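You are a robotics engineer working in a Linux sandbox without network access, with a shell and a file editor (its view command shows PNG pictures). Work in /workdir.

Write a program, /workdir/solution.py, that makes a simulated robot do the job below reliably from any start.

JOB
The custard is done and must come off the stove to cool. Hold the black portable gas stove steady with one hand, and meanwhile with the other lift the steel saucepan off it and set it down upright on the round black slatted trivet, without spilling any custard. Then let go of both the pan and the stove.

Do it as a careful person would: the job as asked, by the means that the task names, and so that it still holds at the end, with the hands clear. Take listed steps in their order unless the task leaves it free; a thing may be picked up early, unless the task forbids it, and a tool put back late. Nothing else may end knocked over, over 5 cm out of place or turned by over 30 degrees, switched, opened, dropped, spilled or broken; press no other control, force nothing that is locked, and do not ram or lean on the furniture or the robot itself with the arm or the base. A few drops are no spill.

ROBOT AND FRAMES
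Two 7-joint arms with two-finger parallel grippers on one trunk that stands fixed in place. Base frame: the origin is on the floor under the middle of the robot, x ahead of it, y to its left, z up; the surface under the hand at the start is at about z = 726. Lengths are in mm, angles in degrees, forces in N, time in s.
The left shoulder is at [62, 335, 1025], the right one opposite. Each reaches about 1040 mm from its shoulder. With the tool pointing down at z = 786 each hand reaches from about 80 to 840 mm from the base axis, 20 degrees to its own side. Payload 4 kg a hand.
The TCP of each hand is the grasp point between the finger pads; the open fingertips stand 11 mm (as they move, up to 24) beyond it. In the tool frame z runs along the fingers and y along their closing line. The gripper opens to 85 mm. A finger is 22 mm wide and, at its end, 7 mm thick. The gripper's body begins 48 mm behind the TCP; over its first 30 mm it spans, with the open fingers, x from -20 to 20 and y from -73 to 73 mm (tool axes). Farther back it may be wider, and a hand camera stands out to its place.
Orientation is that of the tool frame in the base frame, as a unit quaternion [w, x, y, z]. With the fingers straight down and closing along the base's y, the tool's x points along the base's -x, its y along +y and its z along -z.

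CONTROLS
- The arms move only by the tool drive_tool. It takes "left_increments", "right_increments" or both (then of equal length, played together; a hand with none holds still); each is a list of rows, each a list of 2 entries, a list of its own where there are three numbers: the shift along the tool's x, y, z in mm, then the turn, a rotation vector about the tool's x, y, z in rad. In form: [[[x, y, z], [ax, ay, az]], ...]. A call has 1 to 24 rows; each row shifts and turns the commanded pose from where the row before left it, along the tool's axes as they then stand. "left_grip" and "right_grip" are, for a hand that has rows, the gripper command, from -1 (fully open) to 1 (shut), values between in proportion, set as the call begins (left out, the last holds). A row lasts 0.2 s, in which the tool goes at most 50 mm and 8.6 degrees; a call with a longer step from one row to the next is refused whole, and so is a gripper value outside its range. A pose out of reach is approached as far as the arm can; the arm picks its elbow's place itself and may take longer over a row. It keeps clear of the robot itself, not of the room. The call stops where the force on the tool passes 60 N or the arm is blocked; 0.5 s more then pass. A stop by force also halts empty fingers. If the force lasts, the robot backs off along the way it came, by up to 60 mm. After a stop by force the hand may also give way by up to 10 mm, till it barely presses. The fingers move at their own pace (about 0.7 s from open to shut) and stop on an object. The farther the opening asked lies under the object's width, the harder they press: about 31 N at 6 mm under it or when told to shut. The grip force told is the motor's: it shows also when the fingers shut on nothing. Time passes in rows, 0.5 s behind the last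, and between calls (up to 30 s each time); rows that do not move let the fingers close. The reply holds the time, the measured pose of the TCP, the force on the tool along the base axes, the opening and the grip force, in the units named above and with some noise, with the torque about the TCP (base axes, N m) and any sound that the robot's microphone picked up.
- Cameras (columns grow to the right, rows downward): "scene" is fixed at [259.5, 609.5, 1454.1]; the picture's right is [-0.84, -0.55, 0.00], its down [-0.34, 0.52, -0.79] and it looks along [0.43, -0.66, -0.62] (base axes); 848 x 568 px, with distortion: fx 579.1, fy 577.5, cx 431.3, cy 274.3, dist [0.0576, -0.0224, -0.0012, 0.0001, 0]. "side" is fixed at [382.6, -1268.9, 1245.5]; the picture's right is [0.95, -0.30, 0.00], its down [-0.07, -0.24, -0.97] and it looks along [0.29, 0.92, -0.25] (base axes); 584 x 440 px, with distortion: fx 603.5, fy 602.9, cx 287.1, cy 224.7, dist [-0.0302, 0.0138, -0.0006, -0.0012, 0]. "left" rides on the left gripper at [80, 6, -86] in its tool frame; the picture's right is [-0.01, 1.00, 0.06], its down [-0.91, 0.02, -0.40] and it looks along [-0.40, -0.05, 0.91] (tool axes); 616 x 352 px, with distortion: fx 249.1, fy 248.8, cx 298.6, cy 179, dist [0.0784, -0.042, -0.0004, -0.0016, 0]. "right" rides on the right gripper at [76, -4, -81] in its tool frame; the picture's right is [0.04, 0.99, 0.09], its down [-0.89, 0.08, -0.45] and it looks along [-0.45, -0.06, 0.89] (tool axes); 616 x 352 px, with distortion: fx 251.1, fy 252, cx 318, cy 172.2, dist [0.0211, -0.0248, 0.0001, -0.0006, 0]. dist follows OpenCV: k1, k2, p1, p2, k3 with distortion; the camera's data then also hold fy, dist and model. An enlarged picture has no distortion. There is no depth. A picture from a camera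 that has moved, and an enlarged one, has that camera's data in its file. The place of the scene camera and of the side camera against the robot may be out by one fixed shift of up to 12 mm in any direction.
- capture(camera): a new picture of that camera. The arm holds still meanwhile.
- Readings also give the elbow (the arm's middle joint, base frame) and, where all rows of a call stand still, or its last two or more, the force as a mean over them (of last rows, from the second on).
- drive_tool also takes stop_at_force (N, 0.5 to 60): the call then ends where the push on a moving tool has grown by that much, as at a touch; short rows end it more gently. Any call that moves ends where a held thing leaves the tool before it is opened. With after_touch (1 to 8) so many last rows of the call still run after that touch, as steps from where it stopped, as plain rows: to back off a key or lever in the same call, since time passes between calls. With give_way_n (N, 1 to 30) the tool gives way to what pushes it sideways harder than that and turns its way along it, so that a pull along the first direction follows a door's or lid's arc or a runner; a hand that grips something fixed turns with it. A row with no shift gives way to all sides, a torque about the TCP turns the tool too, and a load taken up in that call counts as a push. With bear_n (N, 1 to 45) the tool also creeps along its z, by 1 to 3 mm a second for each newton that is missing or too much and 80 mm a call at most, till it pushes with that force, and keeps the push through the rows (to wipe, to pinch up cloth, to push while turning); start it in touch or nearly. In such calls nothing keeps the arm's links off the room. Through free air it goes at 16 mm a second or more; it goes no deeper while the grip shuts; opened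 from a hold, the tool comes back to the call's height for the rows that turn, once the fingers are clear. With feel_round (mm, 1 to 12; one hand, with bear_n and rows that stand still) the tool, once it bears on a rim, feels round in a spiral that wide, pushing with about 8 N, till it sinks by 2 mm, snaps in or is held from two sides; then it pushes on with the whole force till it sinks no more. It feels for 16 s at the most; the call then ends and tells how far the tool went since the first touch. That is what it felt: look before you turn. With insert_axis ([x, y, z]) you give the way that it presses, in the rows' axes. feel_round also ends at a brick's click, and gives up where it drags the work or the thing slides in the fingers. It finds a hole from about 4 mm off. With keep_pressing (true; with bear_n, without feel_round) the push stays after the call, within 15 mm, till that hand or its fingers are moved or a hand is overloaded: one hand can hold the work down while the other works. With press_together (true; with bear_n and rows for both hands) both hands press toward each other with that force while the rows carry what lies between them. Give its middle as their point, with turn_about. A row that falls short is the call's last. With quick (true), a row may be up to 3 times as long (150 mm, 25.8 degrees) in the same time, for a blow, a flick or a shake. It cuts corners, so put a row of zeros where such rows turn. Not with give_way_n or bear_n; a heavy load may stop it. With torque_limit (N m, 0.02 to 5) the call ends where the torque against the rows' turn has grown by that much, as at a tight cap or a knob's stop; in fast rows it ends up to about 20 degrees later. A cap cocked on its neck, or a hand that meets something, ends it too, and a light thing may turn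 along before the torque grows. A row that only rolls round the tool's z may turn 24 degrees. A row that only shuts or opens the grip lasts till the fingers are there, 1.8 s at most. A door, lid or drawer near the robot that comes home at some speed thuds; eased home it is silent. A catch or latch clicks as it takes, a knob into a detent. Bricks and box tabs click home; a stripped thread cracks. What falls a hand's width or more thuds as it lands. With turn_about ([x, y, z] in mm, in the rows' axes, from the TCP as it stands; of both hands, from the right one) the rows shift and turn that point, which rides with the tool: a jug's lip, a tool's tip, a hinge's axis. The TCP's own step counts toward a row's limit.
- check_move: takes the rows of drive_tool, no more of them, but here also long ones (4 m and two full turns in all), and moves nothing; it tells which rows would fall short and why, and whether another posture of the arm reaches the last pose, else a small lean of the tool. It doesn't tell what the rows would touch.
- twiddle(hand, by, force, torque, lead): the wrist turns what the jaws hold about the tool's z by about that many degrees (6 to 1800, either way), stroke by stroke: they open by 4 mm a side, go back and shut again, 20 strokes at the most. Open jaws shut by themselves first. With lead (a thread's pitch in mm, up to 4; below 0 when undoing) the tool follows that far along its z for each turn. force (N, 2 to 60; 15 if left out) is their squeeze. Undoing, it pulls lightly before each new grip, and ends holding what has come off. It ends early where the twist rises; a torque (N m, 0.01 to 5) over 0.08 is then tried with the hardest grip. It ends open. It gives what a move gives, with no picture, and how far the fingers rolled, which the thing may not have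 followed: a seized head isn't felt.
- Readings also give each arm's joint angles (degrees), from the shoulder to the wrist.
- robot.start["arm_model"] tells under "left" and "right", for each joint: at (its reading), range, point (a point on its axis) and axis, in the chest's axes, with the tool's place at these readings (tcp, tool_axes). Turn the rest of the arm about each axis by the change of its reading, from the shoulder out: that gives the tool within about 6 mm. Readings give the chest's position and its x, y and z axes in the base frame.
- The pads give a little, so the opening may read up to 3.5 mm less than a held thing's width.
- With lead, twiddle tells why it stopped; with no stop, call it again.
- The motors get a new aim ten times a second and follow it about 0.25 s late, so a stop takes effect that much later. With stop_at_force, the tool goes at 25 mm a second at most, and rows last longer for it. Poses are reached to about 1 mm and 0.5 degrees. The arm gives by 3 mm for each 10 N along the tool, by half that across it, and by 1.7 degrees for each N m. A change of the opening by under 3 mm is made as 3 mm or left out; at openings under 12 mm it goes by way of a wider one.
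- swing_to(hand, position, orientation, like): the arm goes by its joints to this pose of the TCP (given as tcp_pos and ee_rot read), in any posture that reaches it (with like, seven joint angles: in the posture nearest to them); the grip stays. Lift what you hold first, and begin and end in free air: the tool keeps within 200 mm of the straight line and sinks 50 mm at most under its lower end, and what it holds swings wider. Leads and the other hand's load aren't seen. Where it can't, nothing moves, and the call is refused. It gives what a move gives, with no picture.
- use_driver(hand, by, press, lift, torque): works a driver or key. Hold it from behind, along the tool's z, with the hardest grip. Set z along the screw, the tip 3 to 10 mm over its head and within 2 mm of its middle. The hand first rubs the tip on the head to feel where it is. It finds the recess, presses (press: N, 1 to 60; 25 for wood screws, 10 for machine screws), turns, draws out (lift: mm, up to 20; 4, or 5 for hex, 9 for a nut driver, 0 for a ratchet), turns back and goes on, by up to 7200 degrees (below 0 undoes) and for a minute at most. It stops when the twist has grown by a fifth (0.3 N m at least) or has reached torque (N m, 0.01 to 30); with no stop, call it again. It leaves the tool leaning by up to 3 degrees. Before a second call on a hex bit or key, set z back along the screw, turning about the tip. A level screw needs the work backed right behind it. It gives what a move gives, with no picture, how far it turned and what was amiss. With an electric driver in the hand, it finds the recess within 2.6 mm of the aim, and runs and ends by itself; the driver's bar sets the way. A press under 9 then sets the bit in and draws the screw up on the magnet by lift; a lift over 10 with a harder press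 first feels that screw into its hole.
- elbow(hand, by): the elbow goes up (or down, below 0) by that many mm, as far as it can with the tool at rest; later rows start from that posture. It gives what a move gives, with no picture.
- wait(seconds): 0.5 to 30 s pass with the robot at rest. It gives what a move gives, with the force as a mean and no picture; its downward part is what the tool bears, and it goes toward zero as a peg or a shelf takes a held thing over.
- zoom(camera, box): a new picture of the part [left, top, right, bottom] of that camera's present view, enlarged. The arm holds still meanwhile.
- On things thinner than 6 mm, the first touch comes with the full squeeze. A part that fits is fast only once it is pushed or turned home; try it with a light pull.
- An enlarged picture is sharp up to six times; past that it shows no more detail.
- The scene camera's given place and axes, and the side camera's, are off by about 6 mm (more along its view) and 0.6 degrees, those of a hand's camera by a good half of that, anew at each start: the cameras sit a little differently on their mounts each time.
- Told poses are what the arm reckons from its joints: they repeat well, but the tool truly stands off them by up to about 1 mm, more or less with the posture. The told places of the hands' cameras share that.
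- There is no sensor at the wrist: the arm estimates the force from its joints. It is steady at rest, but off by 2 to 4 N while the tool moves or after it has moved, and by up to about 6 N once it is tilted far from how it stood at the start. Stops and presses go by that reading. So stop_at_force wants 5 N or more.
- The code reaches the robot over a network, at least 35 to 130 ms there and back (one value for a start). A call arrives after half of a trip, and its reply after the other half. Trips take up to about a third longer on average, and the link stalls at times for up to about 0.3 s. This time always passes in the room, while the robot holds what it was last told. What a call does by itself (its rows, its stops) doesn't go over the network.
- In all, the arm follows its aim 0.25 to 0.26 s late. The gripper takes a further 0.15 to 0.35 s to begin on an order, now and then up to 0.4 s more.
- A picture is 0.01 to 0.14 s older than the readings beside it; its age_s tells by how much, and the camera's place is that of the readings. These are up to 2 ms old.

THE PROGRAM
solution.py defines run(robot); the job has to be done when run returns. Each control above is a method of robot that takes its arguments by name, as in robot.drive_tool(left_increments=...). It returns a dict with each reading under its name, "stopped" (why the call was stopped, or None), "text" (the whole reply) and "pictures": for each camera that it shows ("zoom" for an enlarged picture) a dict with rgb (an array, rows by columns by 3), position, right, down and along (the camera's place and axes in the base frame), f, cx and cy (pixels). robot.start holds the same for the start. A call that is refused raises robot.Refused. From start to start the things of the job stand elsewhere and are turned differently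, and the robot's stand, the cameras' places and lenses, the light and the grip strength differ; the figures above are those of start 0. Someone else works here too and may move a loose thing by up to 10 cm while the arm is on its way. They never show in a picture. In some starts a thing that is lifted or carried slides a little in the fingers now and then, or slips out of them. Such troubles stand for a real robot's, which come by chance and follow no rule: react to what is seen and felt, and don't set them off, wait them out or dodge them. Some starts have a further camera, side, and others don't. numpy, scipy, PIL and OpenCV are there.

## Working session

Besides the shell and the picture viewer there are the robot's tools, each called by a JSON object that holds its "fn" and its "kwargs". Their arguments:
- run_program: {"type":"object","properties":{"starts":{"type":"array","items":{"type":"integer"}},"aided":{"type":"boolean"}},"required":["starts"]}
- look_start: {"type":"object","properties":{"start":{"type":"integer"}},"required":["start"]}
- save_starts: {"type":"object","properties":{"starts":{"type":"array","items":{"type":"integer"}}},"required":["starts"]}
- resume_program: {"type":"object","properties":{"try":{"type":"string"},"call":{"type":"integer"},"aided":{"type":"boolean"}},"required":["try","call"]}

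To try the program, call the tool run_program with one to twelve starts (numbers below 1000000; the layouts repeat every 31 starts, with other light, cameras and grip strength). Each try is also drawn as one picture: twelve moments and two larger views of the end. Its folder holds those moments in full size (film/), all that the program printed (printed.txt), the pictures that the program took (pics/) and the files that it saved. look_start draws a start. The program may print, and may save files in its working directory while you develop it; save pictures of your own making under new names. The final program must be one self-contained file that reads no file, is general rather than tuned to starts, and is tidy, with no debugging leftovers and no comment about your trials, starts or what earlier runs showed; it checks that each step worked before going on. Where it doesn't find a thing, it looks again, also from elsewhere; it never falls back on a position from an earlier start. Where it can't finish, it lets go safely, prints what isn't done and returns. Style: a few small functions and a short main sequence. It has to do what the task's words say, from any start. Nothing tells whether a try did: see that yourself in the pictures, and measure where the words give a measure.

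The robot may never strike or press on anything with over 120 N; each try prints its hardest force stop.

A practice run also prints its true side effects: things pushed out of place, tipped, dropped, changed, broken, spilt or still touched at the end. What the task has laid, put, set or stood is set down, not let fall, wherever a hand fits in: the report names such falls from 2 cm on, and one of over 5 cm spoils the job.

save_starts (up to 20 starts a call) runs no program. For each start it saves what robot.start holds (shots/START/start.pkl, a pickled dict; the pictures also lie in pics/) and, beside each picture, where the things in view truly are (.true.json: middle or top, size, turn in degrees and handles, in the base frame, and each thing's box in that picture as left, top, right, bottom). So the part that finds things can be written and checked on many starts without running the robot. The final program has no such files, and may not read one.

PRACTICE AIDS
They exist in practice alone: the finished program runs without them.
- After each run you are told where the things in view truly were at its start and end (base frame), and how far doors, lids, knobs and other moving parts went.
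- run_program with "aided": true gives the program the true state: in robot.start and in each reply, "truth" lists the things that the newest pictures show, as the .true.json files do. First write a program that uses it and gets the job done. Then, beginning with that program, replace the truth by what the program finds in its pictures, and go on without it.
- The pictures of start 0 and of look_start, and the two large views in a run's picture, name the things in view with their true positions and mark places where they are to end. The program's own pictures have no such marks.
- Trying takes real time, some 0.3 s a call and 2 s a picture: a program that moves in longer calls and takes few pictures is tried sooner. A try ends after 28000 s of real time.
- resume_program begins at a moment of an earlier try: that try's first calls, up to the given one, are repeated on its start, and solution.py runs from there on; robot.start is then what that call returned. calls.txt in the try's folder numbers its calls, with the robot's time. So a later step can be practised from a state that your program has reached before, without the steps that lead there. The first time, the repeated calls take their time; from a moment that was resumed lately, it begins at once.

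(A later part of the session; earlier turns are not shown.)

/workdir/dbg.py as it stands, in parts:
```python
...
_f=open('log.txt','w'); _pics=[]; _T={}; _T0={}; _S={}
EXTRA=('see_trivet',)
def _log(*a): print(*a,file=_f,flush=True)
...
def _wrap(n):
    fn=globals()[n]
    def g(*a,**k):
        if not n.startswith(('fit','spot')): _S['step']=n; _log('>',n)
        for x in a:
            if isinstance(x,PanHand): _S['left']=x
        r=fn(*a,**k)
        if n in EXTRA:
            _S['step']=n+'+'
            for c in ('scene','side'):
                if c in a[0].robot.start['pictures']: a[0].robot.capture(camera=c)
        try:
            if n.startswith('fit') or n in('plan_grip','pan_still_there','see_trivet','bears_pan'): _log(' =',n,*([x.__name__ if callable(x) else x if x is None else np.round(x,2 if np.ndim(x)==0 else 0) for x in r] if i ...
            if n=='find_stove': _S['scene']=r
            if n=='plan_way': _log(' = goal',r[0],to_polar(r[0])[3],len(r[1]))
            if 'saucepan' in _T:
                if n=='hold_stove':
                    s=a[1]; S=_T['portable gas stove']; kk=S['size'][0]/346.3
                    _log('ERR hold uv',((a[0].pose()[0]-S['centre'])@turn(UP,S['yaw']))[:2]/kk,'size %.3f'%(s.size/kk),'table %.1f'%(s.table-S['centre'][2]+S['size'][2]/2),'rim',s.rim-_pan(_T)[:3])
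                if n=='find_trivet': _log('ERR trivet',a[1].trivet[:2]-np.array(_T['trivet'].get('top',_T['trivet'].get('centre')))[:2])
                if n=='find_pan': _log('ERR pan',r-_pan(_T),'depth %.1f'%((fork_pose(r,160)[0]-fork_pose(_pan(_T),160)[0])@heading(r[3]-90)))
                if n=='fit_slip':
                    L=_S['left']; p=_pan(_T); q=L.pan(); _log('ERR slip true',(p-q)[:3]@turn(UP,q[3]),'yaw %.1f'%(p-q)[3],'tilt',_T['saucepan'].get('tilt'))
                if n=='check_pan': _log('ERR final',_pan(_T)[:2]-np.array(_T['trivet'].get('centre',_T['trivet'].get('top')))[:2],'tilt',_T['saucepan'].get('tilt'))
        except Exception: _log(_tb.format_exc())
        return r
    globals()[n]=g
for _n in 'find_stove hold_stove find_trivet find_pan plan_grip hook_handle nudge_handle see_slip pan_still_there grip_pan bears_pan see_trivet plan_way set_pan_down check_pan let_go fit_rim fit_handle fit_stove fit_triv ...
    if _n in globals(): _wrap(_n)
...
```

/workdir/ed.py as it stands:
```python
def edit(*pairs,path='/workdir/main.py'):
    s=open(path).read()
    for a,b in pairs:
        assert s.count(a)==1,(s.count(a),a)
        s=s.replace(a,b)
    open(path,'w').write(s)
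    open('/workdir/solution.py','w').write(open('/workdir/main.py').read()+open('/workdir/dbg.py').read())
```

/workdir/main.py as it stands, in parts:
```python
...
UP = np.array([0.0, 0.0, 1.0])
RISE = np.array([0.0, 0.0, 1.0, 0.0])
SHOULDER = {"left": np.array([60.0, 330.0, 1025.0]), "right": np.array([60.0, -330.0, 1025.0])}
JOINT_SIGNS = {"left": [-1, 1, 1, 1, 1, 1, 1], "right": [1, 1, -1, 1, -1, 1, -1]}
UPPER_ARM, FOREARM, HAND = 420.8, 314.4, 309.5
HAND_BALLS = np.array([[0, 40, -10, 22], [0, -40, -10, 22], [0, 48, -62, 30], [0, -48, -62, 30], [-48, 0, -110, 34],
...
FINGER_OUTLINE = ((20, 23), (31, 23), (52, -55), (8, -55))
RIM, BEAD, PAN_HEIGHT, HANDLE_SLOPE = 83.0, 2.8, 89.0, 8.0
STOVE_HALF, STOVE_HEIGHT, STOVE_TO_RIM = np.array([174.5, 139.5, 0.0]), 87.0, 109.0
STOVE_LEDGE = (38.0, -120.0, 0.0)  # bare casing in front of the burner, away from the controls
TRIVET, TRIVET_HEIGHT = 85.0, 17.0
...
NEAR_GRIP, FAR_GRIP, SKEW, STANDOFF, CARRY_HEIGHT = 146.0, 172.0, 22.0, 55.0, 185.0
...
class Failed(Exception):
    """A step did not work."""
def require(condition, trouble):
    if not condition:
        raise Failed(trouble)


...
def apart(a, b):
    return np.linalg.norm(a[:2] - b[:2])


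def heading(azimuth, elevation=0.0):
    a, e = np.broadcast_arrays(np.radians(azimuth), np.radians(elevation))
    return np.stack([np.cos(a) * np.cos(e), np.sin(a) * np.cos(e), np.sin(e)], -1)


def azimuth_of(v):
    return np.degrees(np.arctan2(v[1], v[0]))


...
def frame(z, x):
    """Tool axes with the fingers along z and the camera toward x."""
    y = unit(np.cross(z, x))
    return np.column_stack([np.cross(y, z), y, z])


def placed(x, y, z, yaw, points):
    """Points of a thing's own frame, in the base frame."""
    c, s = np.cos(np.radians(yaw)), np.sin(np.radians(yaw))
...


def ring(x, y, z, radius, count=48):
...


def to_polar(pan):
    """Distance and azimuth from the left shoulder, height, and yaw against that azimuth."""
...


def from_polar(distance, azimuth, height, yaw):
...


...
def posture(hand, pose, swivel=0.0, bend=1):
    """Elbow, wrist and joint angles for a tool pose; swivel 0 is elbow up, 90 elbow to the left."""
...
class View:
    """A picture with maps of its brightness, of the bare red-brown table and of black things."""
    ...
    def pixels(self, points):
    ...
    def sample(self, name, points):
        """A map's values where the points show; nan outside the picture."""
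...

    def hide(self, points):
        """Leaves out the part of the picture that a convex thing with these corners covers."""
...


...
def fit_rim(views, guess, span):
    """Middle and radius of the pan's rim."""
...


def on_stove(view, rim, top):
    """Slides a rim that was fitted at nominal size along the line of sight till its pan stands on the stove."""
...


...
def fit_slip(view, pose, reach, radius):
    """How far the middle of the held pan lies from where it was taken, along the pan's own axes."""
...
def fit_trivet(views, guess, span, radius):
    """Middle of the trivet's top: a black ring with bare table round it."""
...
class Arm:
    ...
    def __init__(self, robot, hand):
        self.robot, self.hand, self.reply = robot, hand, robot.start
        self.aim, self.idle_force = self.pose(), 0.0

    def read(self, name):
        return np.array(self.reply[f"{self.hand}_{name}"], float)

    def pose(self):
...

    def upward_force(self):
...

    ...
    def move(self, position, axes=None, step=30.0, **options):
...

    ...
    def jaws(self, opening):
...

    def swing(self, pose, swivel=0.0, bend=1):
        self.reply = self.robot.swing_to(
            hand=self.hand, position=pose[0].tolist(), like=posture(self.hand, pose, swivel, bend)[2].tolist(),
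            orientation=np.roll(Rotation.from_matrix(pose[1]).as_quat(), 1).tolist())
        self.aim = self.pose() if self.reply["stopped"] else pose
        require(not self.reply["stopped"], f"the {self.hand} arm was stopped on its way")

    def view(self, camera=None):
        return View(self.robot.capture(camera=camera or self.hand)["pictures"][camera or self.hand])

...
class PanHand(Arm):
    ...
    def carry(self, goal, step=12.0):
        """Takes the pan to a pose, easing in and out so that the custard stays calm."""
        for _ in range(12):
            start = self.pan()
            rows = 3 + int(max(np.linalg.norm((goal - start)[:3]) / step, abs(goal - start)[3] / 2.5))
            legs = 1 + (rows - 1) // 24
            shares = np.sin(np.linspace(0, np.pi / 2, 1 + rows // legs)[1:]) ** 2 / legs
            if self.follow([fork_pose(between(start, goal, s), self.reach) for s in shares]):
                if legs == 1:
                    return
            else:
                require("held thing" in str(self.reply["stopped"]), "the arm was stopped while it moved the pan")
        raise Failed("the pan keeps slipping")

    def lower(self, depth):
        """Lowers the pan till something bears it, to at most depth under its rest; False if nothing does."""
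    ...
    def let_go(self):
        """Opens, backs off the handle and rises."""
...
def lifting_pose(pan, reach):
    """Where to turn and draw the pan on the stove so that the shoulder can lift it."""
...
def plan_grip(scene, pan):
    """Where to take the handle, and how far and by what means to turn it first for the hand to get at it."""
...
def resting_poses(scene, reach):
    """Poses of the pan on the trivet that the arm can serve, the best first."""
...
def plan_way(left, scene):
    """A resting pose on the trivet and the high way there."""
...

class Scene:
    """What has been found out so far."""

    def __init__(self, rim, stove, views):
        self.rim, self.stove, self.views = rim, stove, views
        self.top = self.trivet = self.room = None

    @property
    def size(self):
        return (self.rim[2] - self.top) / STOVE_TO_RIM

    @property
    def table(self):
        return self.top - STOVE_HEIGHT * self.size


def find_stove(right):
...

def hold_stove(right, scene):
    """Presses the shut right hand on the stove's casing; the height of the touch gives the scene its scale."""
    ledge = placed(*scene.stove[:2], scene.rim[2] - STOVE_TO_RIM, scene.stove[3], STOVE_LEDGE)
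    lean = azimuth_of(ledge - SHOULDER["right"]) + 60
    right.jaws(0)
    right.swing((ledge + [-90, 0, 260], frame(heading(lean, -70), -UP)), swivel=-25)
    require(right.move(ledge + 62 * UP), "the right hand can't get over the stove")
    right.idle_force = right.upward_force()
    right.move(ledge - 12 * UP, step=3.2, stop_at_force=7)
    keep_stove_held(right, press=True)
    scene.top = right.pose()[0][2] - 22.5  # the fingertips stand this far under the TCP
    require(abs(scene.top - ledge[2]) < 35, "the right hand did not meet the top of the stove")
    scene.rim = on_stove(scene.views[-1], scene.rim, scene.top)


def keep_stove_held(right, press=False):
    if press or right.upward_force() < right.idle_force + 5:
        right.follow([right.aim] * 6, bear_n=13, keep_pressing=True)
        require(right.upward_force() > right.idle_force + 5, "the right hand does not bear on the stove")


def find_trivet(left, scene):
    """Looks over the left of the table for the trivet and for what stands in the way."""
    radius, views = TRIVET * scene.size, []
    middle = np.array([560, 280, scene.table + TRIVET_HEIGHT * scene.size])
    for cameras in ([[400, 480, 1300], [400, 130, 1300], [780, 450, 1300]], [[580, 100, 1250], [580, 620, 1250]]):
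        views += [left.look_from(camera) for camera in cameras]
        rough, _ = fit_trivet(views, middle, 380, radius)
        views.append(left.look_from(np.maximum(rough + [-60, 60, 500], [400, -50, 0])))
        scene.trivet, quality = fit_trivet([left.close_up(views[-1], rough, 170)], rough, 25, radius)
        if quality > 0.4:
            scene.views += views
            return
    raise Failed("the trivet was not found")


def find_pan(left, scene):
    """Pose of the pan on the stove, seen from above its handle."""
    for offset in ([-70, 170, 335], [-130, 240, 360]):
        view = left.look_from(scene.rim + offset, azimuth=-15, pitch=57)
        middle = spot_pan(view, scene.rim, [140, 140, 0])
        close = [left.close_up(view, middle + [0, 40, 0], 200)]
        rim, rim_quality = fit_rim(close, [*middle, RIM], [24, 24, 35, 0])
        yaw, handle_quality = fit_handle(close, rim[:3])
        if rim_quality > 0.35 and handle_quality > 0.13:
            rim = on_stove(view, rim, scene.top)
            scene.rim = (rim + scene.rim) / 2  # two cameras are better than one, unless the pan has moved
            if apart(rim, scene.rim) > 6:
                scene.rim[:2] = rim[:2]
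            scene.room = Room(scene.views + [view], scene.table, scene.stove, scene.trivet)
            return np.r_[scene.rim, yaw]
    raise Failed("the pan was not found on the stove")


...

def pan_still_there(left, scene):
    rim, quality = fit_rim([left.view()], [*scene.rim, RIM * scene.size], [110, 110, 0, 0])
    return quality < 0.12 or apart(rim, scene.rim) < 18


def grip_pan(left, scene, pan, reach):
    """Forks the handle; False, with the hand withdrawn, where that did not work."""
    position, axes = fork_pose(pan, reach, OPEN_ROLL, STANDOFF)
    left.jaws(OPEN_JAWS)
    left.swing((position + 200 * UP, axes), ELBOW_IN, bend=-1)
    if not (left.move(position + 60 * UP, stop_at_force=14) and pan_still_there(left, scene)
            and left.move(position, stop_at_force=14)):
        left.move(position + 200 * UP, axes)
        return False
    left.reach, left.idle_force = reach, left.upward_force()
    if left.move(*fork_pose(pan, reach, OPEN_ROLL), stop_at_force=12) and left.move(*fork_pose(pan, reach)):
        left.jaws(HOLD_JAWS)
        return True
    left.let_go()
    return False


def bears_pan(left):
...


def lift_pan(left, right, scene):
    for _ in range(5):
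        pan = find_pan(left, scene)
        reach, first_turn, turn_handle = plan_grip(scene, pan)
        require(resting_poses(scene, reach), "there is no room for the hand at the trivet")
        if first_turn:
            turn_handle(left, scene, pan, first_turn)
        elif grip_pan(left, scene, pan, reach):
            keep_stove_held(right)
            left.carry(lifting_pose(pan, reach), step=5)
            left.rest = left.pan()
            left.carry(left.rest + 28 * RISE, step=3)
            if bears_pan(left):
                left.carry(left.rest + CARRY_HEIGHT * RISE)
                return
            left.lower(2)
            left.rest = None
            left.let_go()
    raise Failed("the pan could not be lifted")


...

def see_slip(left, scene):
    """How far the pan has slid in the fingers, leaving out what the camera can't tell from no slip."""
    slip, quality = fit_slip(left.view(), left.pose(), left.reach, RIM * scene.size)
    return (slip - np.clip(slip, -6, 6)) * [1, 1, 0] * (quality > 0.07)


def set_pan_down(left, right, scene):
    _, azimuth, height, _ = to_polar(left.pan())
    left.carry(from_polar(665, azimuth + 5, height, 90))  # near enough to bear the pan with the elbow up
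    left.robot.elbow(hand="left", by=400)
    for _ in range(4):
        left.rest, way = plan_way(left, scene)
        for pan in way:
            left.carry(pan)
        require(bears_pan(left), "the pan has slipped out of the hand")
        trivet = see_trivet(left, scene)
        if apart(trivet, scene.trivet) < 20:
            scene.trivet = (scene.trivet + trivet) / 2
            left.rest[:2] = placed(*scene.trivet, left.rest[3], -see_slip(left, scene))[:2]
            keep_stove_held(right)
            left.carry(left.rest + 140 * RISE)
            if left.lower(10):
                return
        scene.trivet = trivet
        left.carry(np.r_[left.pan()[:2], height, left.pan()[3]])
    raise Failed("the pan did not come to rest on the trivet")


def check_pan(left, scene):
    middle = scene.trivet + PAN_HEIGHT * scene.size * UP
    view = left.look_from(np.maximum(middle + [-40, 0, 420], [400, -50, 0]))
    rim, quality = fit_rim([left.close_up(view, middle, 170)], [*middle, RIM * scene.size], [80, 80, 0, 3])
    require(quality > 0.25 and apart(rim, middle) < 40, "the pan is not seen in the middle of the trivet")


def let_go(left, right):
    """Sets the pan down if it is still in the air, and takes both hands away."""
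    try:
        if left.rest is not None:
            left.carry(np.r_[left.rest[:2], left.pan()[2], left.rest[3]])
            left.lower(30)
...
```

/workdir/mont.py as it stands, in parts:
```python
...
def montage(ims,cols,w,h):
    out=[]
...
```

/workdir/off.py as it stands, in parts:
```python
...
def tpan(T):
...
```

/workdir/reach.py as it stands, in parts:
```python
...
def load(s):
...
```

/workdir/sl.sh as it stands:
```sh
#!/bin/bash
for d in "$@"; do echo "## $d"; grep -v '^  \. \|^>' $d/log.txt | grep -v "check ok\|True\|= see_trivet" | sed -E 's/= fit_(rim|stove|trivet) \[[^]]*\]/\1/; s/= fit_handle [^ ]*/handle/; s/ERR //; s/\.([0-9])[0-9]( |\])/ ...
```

View /workdir/runs/016_start6/film.png

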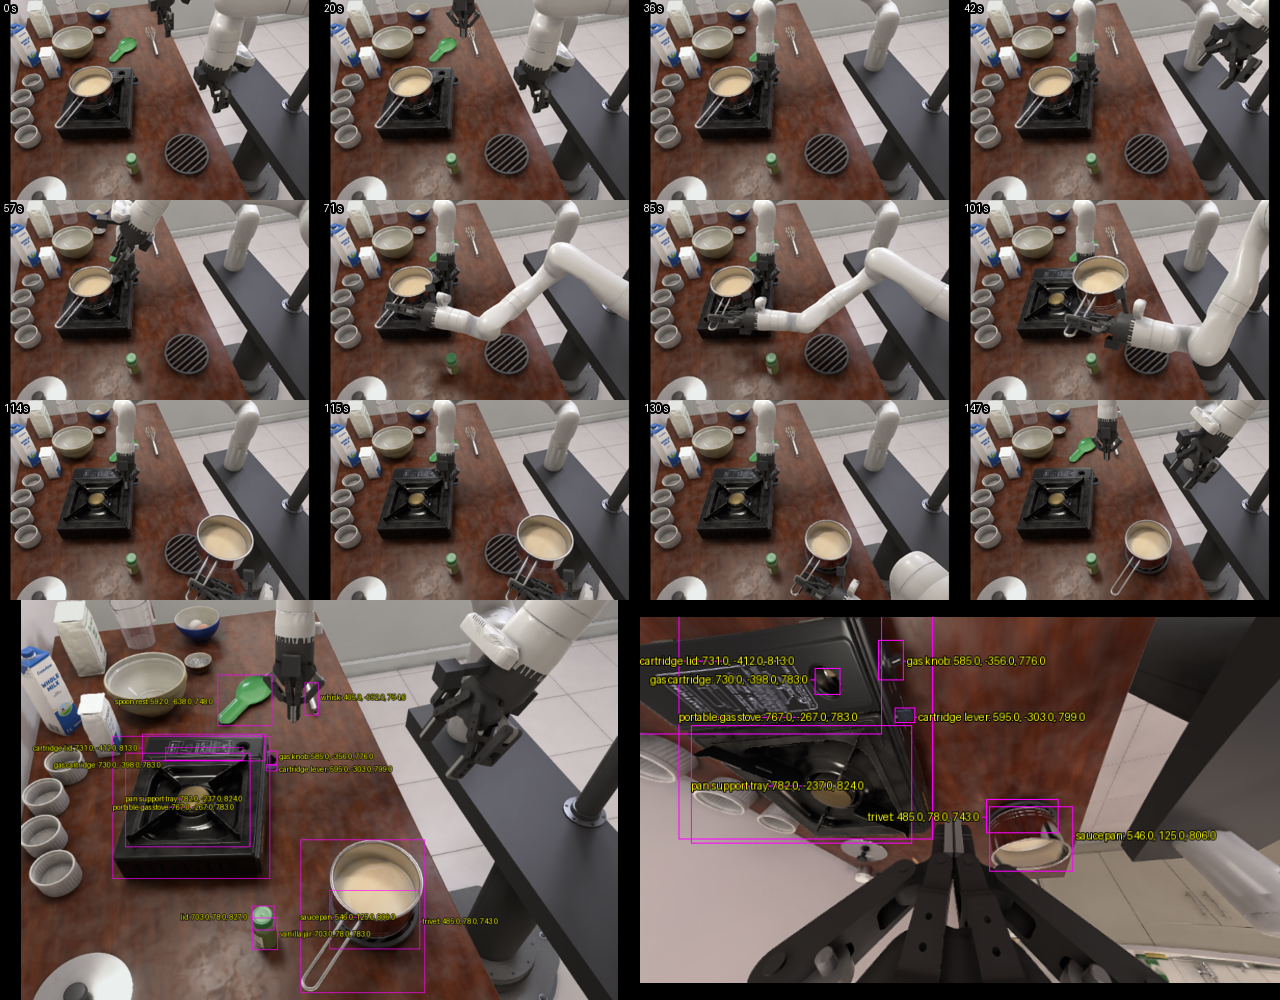

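```bash
cd /workdir && cat > t14.py <<'E'
from off import *
import glob
def false(view,t,r):
    g=np.stack(np.meshgrid(np.arange(-130,131,4),np.arange(-130,131,4)),-1).reshape(-1,2); g=g[np.linalg.norm(g,axis=1)>45]+t[:2]
    x,y=g.T[...,None]
    return np.mean([np.nan_to_num(view.sample("black", ring(x, y, t[2], r - 4))*view.sample("table", ring(x, y, t[2], r + d))).mean(-1) for d in (3,9)],0).max()
for run in sys.argv[1:]:
    d=pickle.load(open(f'{run}/views.pkl','rb')); out=[]; seen=set()
    k=(d['scene']['rim'][2]-d['scene']['top'])/109
    for step,p,T,aim in d['pics']:
        if step.startswith('see_trivet') and p['f'] not in seen:
            seen.add(p['f']); v=View(p); t=np.r_[T['trivet']['top'][:2],d['scene']['trivet'][2]]
            if len(seen)==1:
                position,axes=aim[1]
                for side in (-1, 1): v.hide(position + np.array([[x, side * y, z] for x in (-13, 13) for y, z in FINGER_OUTLINE]) @ axes.T)
            f,q=fit_trivet([v],t,130,85*k)
            out.append('%3d %.2f/%.2f'%(apart(f,t),q,false(v,t,85*k)))
    if out: print(run,' | '.join(out))
E
python t14.py runs/01[56]_start*
```

```text
runs/015_start1   2 0.31/0.15 |  15 0.67/0.13 |   8 0.77/0.19 | 114 0.09/0.09
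runs/015_start3   2 0.24/0.09 |  23 0.92/0.22 |  12 0.53/0.19 | 159 0.15/0.15
runs/015_start8   4 0.36/0.14 |  15 0.72/0.32 |   7 0.59/0.19 | 187 0.14/0.13
runs/015_start9   5 0.26/0.13 |   5 0.71/0.17 |  10 0.72/0.12 |  42 0.14/0.13
runs/016_start13   4 0.26/0.13 |   7 0.75/0.23 |  14 0.49/0.30
runs/016_start14   7 0.29/0.12 |   6 0.50/0.28 |   8 0.44/0.15
runs/016_start18   5 0.23/0.14 |   5 0.64/0.18 |  16 0.28/0.23
runs/016_start2  67 0.09/0.09 |  12 0.43/0.09 |  17 0.50/0.16
runs/016_start5   2 0.25/0.12 |   9 0.76/0.20 |  14 0.63/0.19
runs/016_start6  70 0.17/0.16 |  11 0.59/0.23 |  11 0.54/0.24
```

```bash
cd /workdir && cat > t15.py <<'E'
from off import *
from mont import montage
ims=[]
for run in sys.argv[2:]:
    d=pickle.load(open(f'runs/{run}/views.pkl','rb'))
    for step,p,T,aim in d['pics']:
        if step==sys.argv[1]:
            v=View(p); ims+=[(run,p['rgb'][...,::-1].copy()),('',(np.dstack([0*v.maps['black'],v.maps['black'],v.maps['table']])*255).astype(np.uint8))]; break
cv2.imwrite('v/m.png',montage(ims,4,440,252))
E
python t15.py see_trivet 016_start2 016_start6
```

```text
(no output)
```

View /workdir/v/m.png

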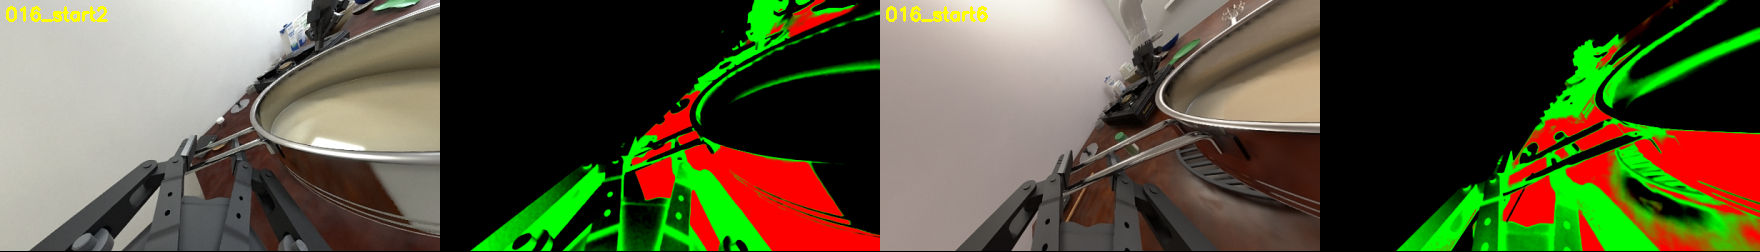

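```bash
cd /workdir && python - <<'E'
from ed import edit
s=open('main.py').read()
def blk(a,b): return s[s.index(a):s.index(b)]
edit(
(blk('    def swing(self','    def view(self'),'''    def swing(self, pose, swivel=0.0, bend=1, detour=True):
        """Goes to a pose by the joints; if that is refused, by way of a pose high in front of the shoulder."""
        try:
            self.reply = self.robot.swing_to(
                hand=self.hand, position=pose[0].tolist(), like=posture(self.hand, pose, swivel, bend)[2].tolist(),
                orientation=np.roll(Rotation.from_matrix(pose[1]).as_quat(), 1).tolist())
        except self.robot.Refused:
            require(detour, f"the {self.hand} arm finds no way to its next pose")
            self.swing((SHOULDER[self.hand] + [560, 0, 180], frame(heading(0, -35), UP)), detour=False)
            self.swing(pose, swivel, bend, detour=False)
        self.aim = self.pose() if self.reply["stopped"] else pose
        require(not self.reply["stopped"], f"the {self.hand} arm was stopped on its way")

'''),
('''        for _ in range(12):
            start = self.pan()''','''        for _ in range(20):
            start = self.pan()'''),
(blk('class Scene:','    @property\n    def size'),'''class Scene:
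    """What has been found out so far."""

    def __init__(self, rim, stove, views):
        self.rim, self.stove, self.views = rim, stove, views
        self.top = rim[2] - STOVE_TO_RIM
        self.trivet = self.room = None
        self.errors = {}  # by how much each camera misplaces things

'''),
(blk('def hold_stove(','def keep_stove_held('),'''def touch_stove(right, scene):
    """Sets the shut right hand on the stove's casing; False, with the hand withdrawn, where it did not meet it."""
    ledge = placed(*scene.stove[:2], scene.top, scene.stove[3], STOVE_LEDGE)
    above = ledge + [-90, 0, 260]
    right.jaws(0)
    right.swing((above, frame(heading(azimuth_of(ledge - SHOULDER["right"]) + 60, -70), -UP)), swivel=-25)
    if right.move(ledge + [-30, 0, 160]) and pan_still_there(right, scene):
        if right.move(ledge + 62 * UP, stop_at_force=12):
            right.idle_force = right.upward_force()
            if not right.move(ledge - 12 * UP, step=3.2, stop_at_force=7):
                return True
    right.move(above)
    right.jaws(85)
    return False


def hold_stove(right):
    """Presses the right hand on the stove; the height of the touch gives the scene its scale."""
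    for _ in range(3):
        scene = find_stove(right)
        if touch_stove(right, scene):
            keep_stove_held(right, press=True)
            scene.top = right.pose()[0][2] - FINGERTIP
            scene.rim = on_stove(scene.views[-1], scene.rim, scene.top)
            return scene
    raise Failed("the right hand did not meet the top of the stove")


'''),
('UPPER_ARM, FOREARM, HAND = 420.8, 314.4, 309.5','UPPER_ARM, FOREARM, HAND, FINGERTIP = 420.8, 314.4, 309.5, 22.5'),
('''def find_trivet(left, scene):''','''def watch_trivet(left, scene, span):
    """Where each fixed camera that has a clear view of the trivet sees it."""
    fits = {camera: fit_trivet([left.view(camera)], scene.trivet, span, TRIVET * scene.size)
            for camera in ("scene", "side") if camera in left.robot.start["pictures"]}
    return {camera: middle - scene.errors.get(camera, 0) for camera, (middle, quality) in fits.items() if quality > 0.38}


def find_trivet(left, scene):'''),
('''            scene.views += views
''','''            scene.views += views
            scene.errors = {camera: seen - scene.trivet for camera, seen in watch_trivet(left, scene, 30).items()}
'''),
('''            scene.rim = (rim + scene.rim) / 2  # two cameras are better than one, unless the pan has moved
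            if apart(rim, scene.rim) > 6:
                scene.rim[:2] = rim[:2]
''','''            unmoved = apart(rim, scene.rim) < 12  # then the truth lies between what the two hands saw
            scene.rim = rim - scene.errors.setdefault("left", unmoved * (rim - scene.rim) / 2)
'''),
('''def pan_still_there(left, scene):
    rim, quality = fit_rim([left.view()],''','''def pan_still_there(arm, scene):
    rim, quality = fit_rim([arm.view()],'''),
(blk('def lift_pan(','def check_pan('),'''def see_slip(left, scene):
    """How far the pan has slid in the fingers, leaving out what the camera can't tell from no slip."""
    slip, quality = fit_slip(left.view(), left.pose(), left.reach, RIM * scene.size)
    return (slip - np.clip(slip, -6, 6)) * [1, 1, 0] * (quality > 0.07)


def lift_pan(left, right, scene):
    """Lifts the pan a little and tries the grip; sets it back and takes it anew if it sits badly."""
    for allowed_slip in (16, 20, 24, 30, 40):
        pan = find_pan(left, scene)
        reach, first_turn, turn_handle = plan_grip(scene, pan)
        require(resting_poses(scene, reach), "there is no room for the hand at the trivet")
        if first_turn:
            turn_handle(left, scene, pan, first_turn)
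        elif grip_pan(left, scene, pan, reach):
            keep_stove_held(right)
            left.carry(lifting_pose(pan, reach), step=5)
            left.rest = left.pan()
            left.carry(left.rest + 28 * RISE, step=3)
            if bears_pan(left) and np.linalg.norm(see_slip(left, scene)) < allowed_slip:
                left.carry(left.rest + CARRY_HEIGHT * RISE)
                return
            left.lower(2)
            left.rest = None
            left.let_go()
    raise Failed("the pan could not be lifted")


def glimpse_trivet(left, scene):
    """Where the camera of the loaded hand sees the trivet past pan and fingers, if it does."""
    view, (position, axes) = left.view(), left.pose()
    for side in (-1, 1):
        view.hide(position + np.array([[x, side * y, z] for x in (-13, 13) for y, z in FINGER_OUTLINE]) @ axes.T)
    middle, quality = fit_trivet([view], scene.trivet, 25, TRIVET * scene.size)
    return {"left": middle} if quality > 0.2 else {}


def trivet_moved(scene, sightings):
    if not sightings or min(apart(seen, scene.trivet) for seen in sightings.values()) < 14:
        return False
    scene.trivet = np.mean(list(sightings.values()), 0)
    return True


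def set_pan_down(left, right, scene):
    _, azimuth, height, _ = to_polar(left.pan())
    left.carry(from_polar(665, azimuth + 5, height, 90))  # near enough to bear the pan with the elbow up
    left.robot.elbow(hand="left", by=400)
    trivet_moved(scene, watch_trivet(left, scene, 130))
    for _ in range(4):
        left.rest, way = plan_way(left, scene)
        for pan in way:
            left.carry(pan)
        require(bears_pan(left), "the pan has slipped out of the hand")
        if not trivet_moved(scene, glimpse_trivet(left, scene) or watch_trivet(left, scene, 130)):
            left.rest[:3] = placed(*left.rest, -see_slip(left, scene))
            keep_stove_held(right)
            left.carry(left.rest + 140 * RISE)
            if left.lower(10):
                return
        left.carry(np.r_[left.pan()[:2], height, left.pan()[3]])
    raise Failed("the pan did not come to rest on the trivet")


'''),
('''    if not sightings or min(apart(seen, scene.trivet) for seen in sightings.values()) < 14:
        return False
    scene.trivet = np.mean(list(sightings.values()), 0)
''','''    """Takes over the trivet's new place, where no camera sees it at the old one."""
    places = list(sightings.values())
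    if not places or min(apart(place, scene.trivet) for place in places + [np.mean(places, 0)]) < 14:
        return False
    scene.trivet = np.mean(places, 0)
'''))
s=open('dbg.py').read()
s=s.replace('see_trivet plan_way','glimpse_trivet watch_trivet trivet_moved touch_stove plan_way')
s=s.replace("'see_trivet','bears_pan')","'bears_pan','touch_stove')")
s=s.replace("EXTRA=('see_trivet',)","EXTRA=()")
s=s.replace("s=a[1]; S=_T","s=r; S=_T")
s=s.replace("            if n=='plan_way':","            if n=='trivet_moved' and r: _log('TRIVET MOVED',a[1])\n            if n=='plan_way':")
s=s.replace("    globals()[n]=g","    g.__name__=n; globals()[n]=g")
open('dbg.py','w').write(s); edit()
E
```

```text
(no output)
```

{"fn": "run_program", "kwargs": {"starts": [35,38,41,42], "aided": true}}

```text
start 35: the program crashed; ended at 8 s after 5 calls; force stops 0; side effects: none; picture: runs/017_start35/film.png
truly, at the start (base frame, mm): portable gas stove middle [738.0, -197.0, 755.0], turned -82.0 degrees; saucepan middle [752.0, -95.0, 864.0], turned 81.0 degrees; trivet top [418.0, 401.0, 726.0], turned 96.0 degrees; lid middle [597.0, 179.0, 801.0], turned -149.0 degrees; apricot jam jar middle [597.0, 179.0, 757.0], turned -149.0 degrees; whisk middle [348.0, -570.0, 728.0], turned -96.0 degrees; trivet middle [418.0, 401.0, 717.0], turned 96.0 degrees; spoon rest middle [480.0, -610.0, 722.0], turned -73.0 degrees; cornflour bag middle [411.0, -850.0, 767.0], turned 81.0 degrees
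truly, at the end (base frame, mm): portable gas stove middle [738.0, -197.0, 755.0], turned -82.0 degrees; saucepan middle [752.0, -95.0, 864.0], turned 81.0 degrees; trivet top [418.0, 401.0, 726.0], turned 96.0 degrees; lid middle [597.0, 179.0, 801.0], turned -149.0 degrees; apricot jam jar middle [597.0, 179.0, 757.0], turned -149.0 degrees; pan support tray middle [740.0, -165.0, 794.0], turned -82.0 degrees; cartridge lever middle [602.0, -296.0, 771.0], slid to 0.0 (shut 0.0, open 22.0); cartridge lid middle [764.0, -337.0, 784.0], turned to -0.0 degrees (shut 0.0, open 100.0); trivet middle [418.0, 401.0, 717.0], turned 96.0 degrees; gas knob middle [615.0, -346.0, 748.0], turned to 0.0 degrees (shut 0.0, open 160.0); gas cartridge middle [758.0, -326.0, 755.0], turned 98.0 degrees
truly, parts that move: cartridge lever slides from 0 (shut) to 22 (open) mm: 0 at the start, 0 to 0 on the way, 0 at the end; cartridge lid turns from 0 (shut) to 100 (open) degrees: -0 at the start, -0 to -0 on the way, -0 at the end; gas knob turns from 0 (shut) to 160 (open) degrees: 0 at the start, 0 to 0 on the way, 0 at the end
Traceback (most recent call last):
  File "solution.py", line 829, in run
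    try: _run(_R(robot))
         ~~~~^^^^^^^^^^^
  File "solution.py", line 755, in run
    hold_stove(right, scene)
    ~~~~~~~~~~^^^^^^^^^^^^^^
  File "solution.py", line 803, in g
    r=fn(*a,**k)
TypeError: hold_stove() takes 1 positional argument but 2 were given

start 38: the program crashed; ended at 11 s after 5 calls; force stops 0; side effects: none; picture: runs/017_start38/film.png
truly, at the start (base frame, mm): portable gas stove middle [774.0, -142.0, 738.0], turned -101.0 degrees; saucepan middle [820.0, -51.0, 847.0], turned 62.0 degrees; trivet top [398.0, 380.0, 709.0], turned -159.0 degrees; trivet middle [398.0, 380.0, 701.0], turned -159.0 degrees; lid middle [687.0, 150.0, 780.0], turned 99.0 degrees; cartridge lever middle [614.0, -192.0, 754.0], slid to 0.0 (shut 0.0, open 22.0); nutmeg jar middle [687.0, 150.0, 739.0], turned 99.0 degrees; gas knob middle [610.0, -243.0, 732.0], turned to 0.0 degrees (shut 0.0, open 160.0); lid middle [365.0, 618.0, 814.0], turned -63.0 degrees; wooden spoon middle [721.0, 441.0, 700.0], turned 150.0 degrees
truly, at the end (base frame, mm): portable gas stove middle [774.0, -142.0, 738.0], turned -101.0 degrees; saucepan middle [820.0, -51.0, 847.0], turned 62.0 degrees; trivet top [398.0, 380.0, 709.0], turned -159.0 degrees; trivet middle [398.0, 380.0, 701.0], turned -159.0 degrees; cartridge lid middle [754.0, -283.0, 767.0], turned to -0.0 degrees (shut 0.0, open 100.0); pan support tray middle [786.0, -112.0, 778.0], turned -101.0 degrees; cartridge lever middle [614.0, -192.0, 754.0], slid to 0.0 (shut 0.0, open 22.0); lid middle [687.0, 150.0, 780.0], turned 99.0 degrees; gas cartridge middle [752.0, -270.0, 738.0], turned 79.0 degrees; gas knob middle [610.0, -243.0, 732.0], turned to 0.0 degrees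 (shut 0.0, open 160.0); nutmeg jar middle [687.0, 150.0, 739.0], turned 99.0 degrees; lid middle [365.0, 618.0, 814.0], turned -63.0 degrees; wooden spoon middle [721.0, 441.0, 700.0], turned 150.0 degrees
truly, parts that move: cartridge lever slides from 0 (shut) to 22 (open) mm: 0 at the start, 0 to 0 on the way, 0 at the end; gas knob turns from 0 (shut) to 160 (open) degrees: 0 at the start, 0 to 0 on the way, 0 at the end; cartridge lid turns from 0 (shut) to 100 (open) degrees: -0 at the start, -0 to -0 on the way, -0 at the end
Traceback (most recent call last):
  File "solution.py", line 829, in run
    try: _run(_R(robot))
         ~~~~^^^^^^^^^^^
  File "solution.py", line 755, in run
    hold_stove(right, scene)
    ~~~~~~~~~~^^^^^^^^^^^^^^
  File "solution.py", line 803, in g
    r=fn(*a,**k)
TypeError: hold_stove() takes 1 positional argument but 2 were given

start 41: the program crashed; ended at 10 s after 5 calls; force stops 0; side effects: none; picture: runs/017_start41/film.png
truly, at the start (base frame, mm): portable gas stove middle [798.0, -87.0, 782.0], turned -87.0 degrees; saucepan middle [821.0, 16.0, 895.0], turned 76.0 degrees; trivet top [619.0, 497.0, 752.0], turned 120.0 degrees; whisk middle [460.0, -524.0, 754.0], turned -89.0 degrees; spoon rest middle [642.0, -515.0, 749.0], turned -118.0 degrees
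truly, at the end (base frame, mm): portable gas stove middle [798.0, -87.0, 782.0], turned -87.0 degrees; saucepan middle [821.0, 16.0, 895.0], turned 76.0 degrees; trivet top [619.0, 497.0, 752.0], turned 120.0 degrees; cartridge lever middle [650.0, -177.0, 798.0], slid to 0.0 (shut 0.0, open 23.0); pan support tray middle [802.0, -54.0, 823.0], turned -87.0 degrees; cartridge lid middle [812.0, -234.0, 812.0], turned to -0.0 degrees (shut 0.0, open 100.0); gas knob middle [658.0, -230.0, 776.0], turned to 0.0 degrees (shut 0.0, open 160.0); gas cartridge middle [807.0, -221.0, 782.0], turned 93.0 degrees
truly, parts that move: cartridge lever slides from 0 (shut) to 23 (open) mm: 0 at the start, 0 to 0 on the way, 0 at the end; gas knob turns from 0 (shut) to 160 (open) degrees: 0 at the start, 0 to 0 on the way, 0 at the end; cartridge lid turns from 0 (shut) to 100 (open) degrees: -0 at the start, -0 to -0 on the way, -0 at the end
Traceback (most recent call last):
  File "solution.py", line 829, in run
    try: _run(_R(robot))
         ~~~~^^^^^^^^^^^
  File "solution.py", line 755, in run
    hold_stove(right, scene)
    ~~~~~~~~~~^^^^^^^^^^^^^^
  File "solution.py", line 803, in g
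    r=fn(*a,**k)
TypeError: hold_stove() takes 1 positional argument but 2 were given

start 42: the program crashed; ended at 12 s after 5 calls; force stops 0; side effects: none; picture: runs/017_start42/film.png
truly, at the start (base frame, mm): portable gas stove middle [760.0, -90.0, 785.0], turned -104.0 degrees; saucepan middle [813.0, 4.0, 899.0], turned 59.0 degrees; trivet top [411.0, 257.0, 754.0], turned 125.0 degrees; cartridge lever middle [590.0, -133.0, 801.0], slid to 0.0 (shut 0.0, open 23.0); gas knob middle [582.0, -187.0, 778.0], turned to 0.0 degrees (shut 0.0, open 160.0); trivet middle [411.0, 257.0, 745.0], turned 125.0 degrees; cartridge lid middle [731.0, -237.0, 815.0], turned to -0.0 degrees (shut 0.0, open 100.0); gas cartridge middle [729.0, -223.0, 785.0], turned 76.0 degrees; pan support tray middle [774.0, -59.0, 826.0], turned -104.0 degrees
truly, at the end (base frame, mm): portable gas stove middle [760.0, -90.0, 785.0], turned -104.0 degrees; saucepan middle [813.0, 4.0, 899.0], turned 59.0 degrees; trivet top [411.0, 257.0, 754.0], turned 125.0 degrees; cartridge lid middle [731.0, -237.0, 815.0], turned to -0.0 degrees (shut 0.0, open 100.0); pan support tray middle [774.0, -59.0, 826.0], turned -104.0 degrees; cartridge lever middle [590.0, -133.0, 801.0], slid to 0.0 (shut 0.0, open 23.0); trivet middle [411.0, 257.0, 745.0], turned 125.0 degrees; gas cartridge middle [729.0, -223.0, 785.0], turned 76.0 degrees; gas knob middle [582.0, -187.0, 778.0], turned to 0.0 degrees (shut 0.0, open 160.0)
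truly, parts that move: cartridge lever slides from 0 (shut) to 23 (open) mm: 0 at the start, 0 to 0 on the way, 0 at the end; gas knob turns from 0 (shut) to 160 (open) degrees: 0 at the start, 0 to 0 on the way, 0 at the end; cartridge lid turns from 0 (shut) to 100 (open) degrees: -0 at the start, -0 to -0 on the way, -0 at the end
Traceback (most recent call last):
  File "solution.py", line 829, in run
    try: _run(_R(robot))
         ~~~~^^^^^^^^^^^
  File "solution.py", line 755, in run
    hold_stove(right, scene)
    ~~~~~~~~~~^^^^^^^^^^^^^^
  File "solution.py", line 803, in g
    r=fn(*a,**k)
TypeError: hold_stove() takes 1 positional argument but 2 were given
```

```bash
cd /workdir && python - <<'E'
from ed import edit
edit(('''        scene = find_stove(right)
        hold_stove(right, scene)
''','''        scene = hold_stove(right)
'''))
E
python -m pyflakes main.py 2>&1 | head -3
```

```text
python3.13: No module named pyflakes
```

{"fn": "run_program", "kwargs": {"starts": [38], "aided": true}}

```text
start 38: the program ran to its end; ended at 69 s after 35 calls; force stops 0; side effects: none; picture: runs/018_start38/film.png
truly, at the start (base frame, mm): portable gas stove middle [774.0, -142.0, 738.0], turned -101.0 degrees; saucepan middle [820.0, -51.0, 847.0], turned 62.0 degrees; trivet top [398.0, 380.0, 709.0], turned -159.0 degrees; trivet middle [398.0, 380.0, 701.0], turned -159.0 degrees; lid middle [687.0, 150.0, 780.0], turned 99.0 degrees; cartridge lever middle [614.0, -192.0, 754.0], slid to 0.0 (shut 0.0, open 22.0); nutmeg jar middle [687.0, 150.0, 739.0], turned 99.0 degrees; gas knob middle [610.0, -243.0, 732.0], turned to 0.0 degrees (shut 0.0, open 160.0); lid middle [365.0, 618.0, 814.0], turned -63.0 degrees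; wooden spoon middle [721.0, 441.0, 700.0], turned 150.0 degrees
truly, at the end (base frame, mm): portable gas stove middle [774.0, -142.0, 738.0], turned -101.0 degrees; saucepan middle [820.0, -51.0, 847.0], turned 62.0 degrees; trivet top [398.0, 380.0, 709.0], turned -159.0 degrees; trivet middle [398.0, 380.0, 701.0], turned -159.0 degrees; lid middle [687.0, 150.0, 780.0], turned 99.0 degrees; nutmeg jar middle [687.0, 150.0, 739.0], turned 99.0 degrees; lid middle [365.0, 618.0, 814.0], turned -63.0 degrees; cartridge lever middle [614.0, -192.0, 754.0], slid to 0.0 (shut 0.0, open 22.0); wooden spoon middle [721.0, 441.0, 700.0], turned 150.0 degrees
truly, parts that move: cartridge lever slides from 0 (shut) to 22 (open) mm: 0 at the start, 0 to 0 on the way, 0 at the end; gas knob turns from 0 (shut) to 160 (open) degrees: 0 at the start, 0 to 0 on the way, 0 at the end; cartridge lid turns from 0 (shut) to 100 (open) degrees: -0 at the start, -0 to -0 on the way, -0 at the end
Not done: the pan is not known to stand on the trivet, as the right hand did not meet the top of the stove.
```

```bash
cd /workdir && ./sl.sh runs/018_*
```

```text
## runs/018_start38
 rim 0.78; stove 0.91; rim 0.17; pan_still_there False; touch_stove False; rim 0.78; stove 0.93; rim 0.15; pan_still_there False; touch_stove False; rim 0.78; stove 0.92; rim 0.15; pan_still_there False; touch_stove False;
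```

```bash
cd /workdir && cat > t16.py <<'E'
from off import *
from mont import montage
ims=[]
for run in sys.argv[1:]:
    d=pickle.load(open(f'{run}/views.pkl','rb'))
    k=(d['scene']['rim'][2]-d['scene']['top'])/109
    for step,p,T,aim in d['pics']:
        if step=='pan_still_there':
            v=View(p); t=tpan(T); r,q=fit_rim([v],[*t[:3],RIM*k],[110,110,0,0]); r2,q2=fit_rim([v],[*t[:3],RIM*k],[12,12,10,0])
            print(run,r[:3]-t[:3],'%.2f'%q,r2[:3]-t[:3],'%.2f'%q2)
            im=p['rgb'][...,::-1].copy()
            for c,col in((t,(0,255,0)),(r,(0,0,255))):
                for u,w in zip(*v.pixels(ring(*c[:3],RIM*k))): cv2.circle(im,(int(np.clip(u,-9,999)),int(np.clip(w,-9,999))),2,col)
            ims.append((run[5:],im)); break
cv2.imwrite('v/m.png',montage(ims[:6],3,520,300))
E
python t16.py runs/018_start38 runs/016_start*
```

```text
runs/018_start38 [0.7 1.  0. ] 0.17 [-8.8 -5.4  7.2] 0.19
runs/016_start13 [3.1 1.8 0. ] 0.22 [ 4.6  1.2 -1.2] 0.23
runs/016_start14 [3.7 2.1 0. ] 0.24 [ 3.9  1.8 -0.5] 0.25
runs/016_start18 [ 5.4 -2.4  0. ] 0.29 [ 3.5 -0.2  1.8] 0.29
runs/016_start2 [2.4 4.  0. ] 0.31 [ 5.9  0.6 -4.5] 0.36
runs/016_start5 [-6.8 -1.2  0. ] 0.24 [-1.3 -4.8 -3.8] 0.27
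runs/016_start6 [4.7 1.7 0. ] 0.26 [2.4 3.5 2.2] 0.27
```

View /workdir/v/m.png

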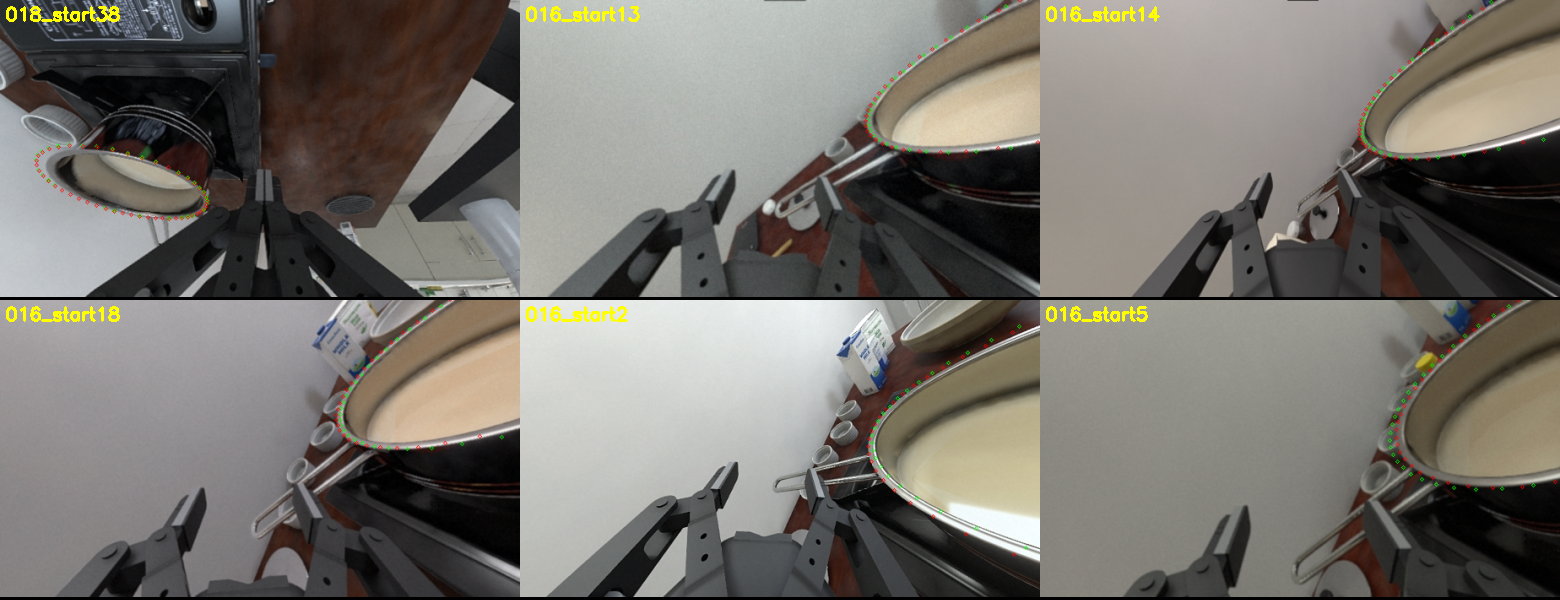

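```bash
cd /workdir && python - <<'E'
from ed import edit
s=open('main.py').read()
def blk(a,b): return s[s.index(a):s.index(b)]
edit((blk('def pan_still_there(','def grip_pan('),''),
('def touch_stove(','''def pan_still_there(arm, scene, height_doubt=0):
    """A last, slanting look at the pan. It is not heeded again once a fresh look from above has belied it."""
    if arm.missed is not None and apart(arm.missed, scene.rim) < 8:
        return True
    rim, quality = fit_rim([arm.view()], [*scene.rim, RIM * scene.size], [110, 110, height_doubt, 0])
    arm.missed = scene.rim if quality > 0.12 and apart(rim, scene.rim) > 18 + height_doubt else None
    return arm.missed is None


def touch_stove('''),
('right.move(ledge + [-30, 0, 160]) and pan_still_there(right, scene):','right.move(ledge + [-30, 0, 180]) and pan_still_there(right, scene, height_doubt=15):'),
('''        self.aim, self.idle_force = self.pose(), 0.0
''','''        self.aim, self.idle_force = self.pose(), 0.0
        self.missed = None  # where this hand's camera last looked for the pan in vain
'''))
E
```

```text
(no output)
```

{"fn": "run_program", "kwargs": {"starts": [38], "aided": true}}

```text
start 38: the program ran to its end; ended at 162 s after 69 calls; force stops 0; side effects: none; picture: runs/019_start38/film.png
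truly, at the start (base frame, mm): portable gas stove middle [774.0, -142.0, 738.0], turned -101.0 degrees; saucepan middle [820.0, -51.0, 847.0], turned 62.0 degrees; trivet top [398.0, 380.0, 709.0], turned -159.0 degrees; trivet middle [398.0, 380.0, 701.0], turned -159.0 degrees; lid middle [687.0, 150.0, 780.0], turned 99.0 degrees; cartridge lever middle [614.0, -192.0, 754.0], slid to 0.0 (shut 0.0, open 22.0); nutmeg jar middle [687.0, 150.0, 739.0], turned 99.0 degrees; gas knob middle [610.0, -243.0, 732.0], turned to 0.0 degrees (shut 0.0, open 160.0); lid middle [365.0, 618.0, 814.0], turned -63.0 degrees; wooden spoon middle [721.0, 441.0, 700.0], turned 150.0 degrees
truly, at the end (base frame, mm): portable gas stove middle [775.0, -142.0, 738.0], turned -101.0 degrees; saucepan middle [329.0, 402.0, 760.0], turned 166.0 degrees; trivet top [398.0, 380.0, 709.0], turned -159.0 degrees; cartridge lever middle [615.0, -192.0, 754.0], slid to 0.1 (shut 0.0, open 22.0); gas knob middle [611.0, -243.0, 732.0], turned to 0.0 degrees (shut 0.0, open 160.0); pan support tray middle [786.0, -112.0, 778.0], turned -101.0 degrees; cartridge lid middle [754.0, -282.0, 767.0], turned to -0.0 degrees (shut 0.0, open 100.0); gas cartridge middle [752.0, -269.0, 738.0], turned 79.0 degrees; lid middle [687.0, 150.0, 780.0], turned 99.0 degrees; lid middle [365.0, 618.0, 814.0], turned -63.0 degrees; whisk middle [455.0, -476.0, 711.0], turned -86.0 degrees; nutmeg jar middle [687.0, 150.0, 739.0], turned 99.0 degrees; trivet middle [398.0, 380.0, 701.0], turned -159.0 degrees; spoon rest middle [608.0, -473.0, 705.0], turned -101.0 degrees; single cream carton middle [365.0, 618.0, 754.0], turned -63.0 degrees
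truly, parts that move: cartridge lever slides from 0 (shut) to 22 (open) mm: 0 at the start, 0 to 0.1 on the way, 0.1 at the end; gas knob turns from 0 (shut) to 160 (open) degrees: 0 at the start, 0 to 0 on the way, 0 at the end; cartridge lid turns from 0 (shut) to 100 (open) degrees: -0 at the start, -0 to -0 on the way, -0 at the end
The pan stands on the trivet.
```

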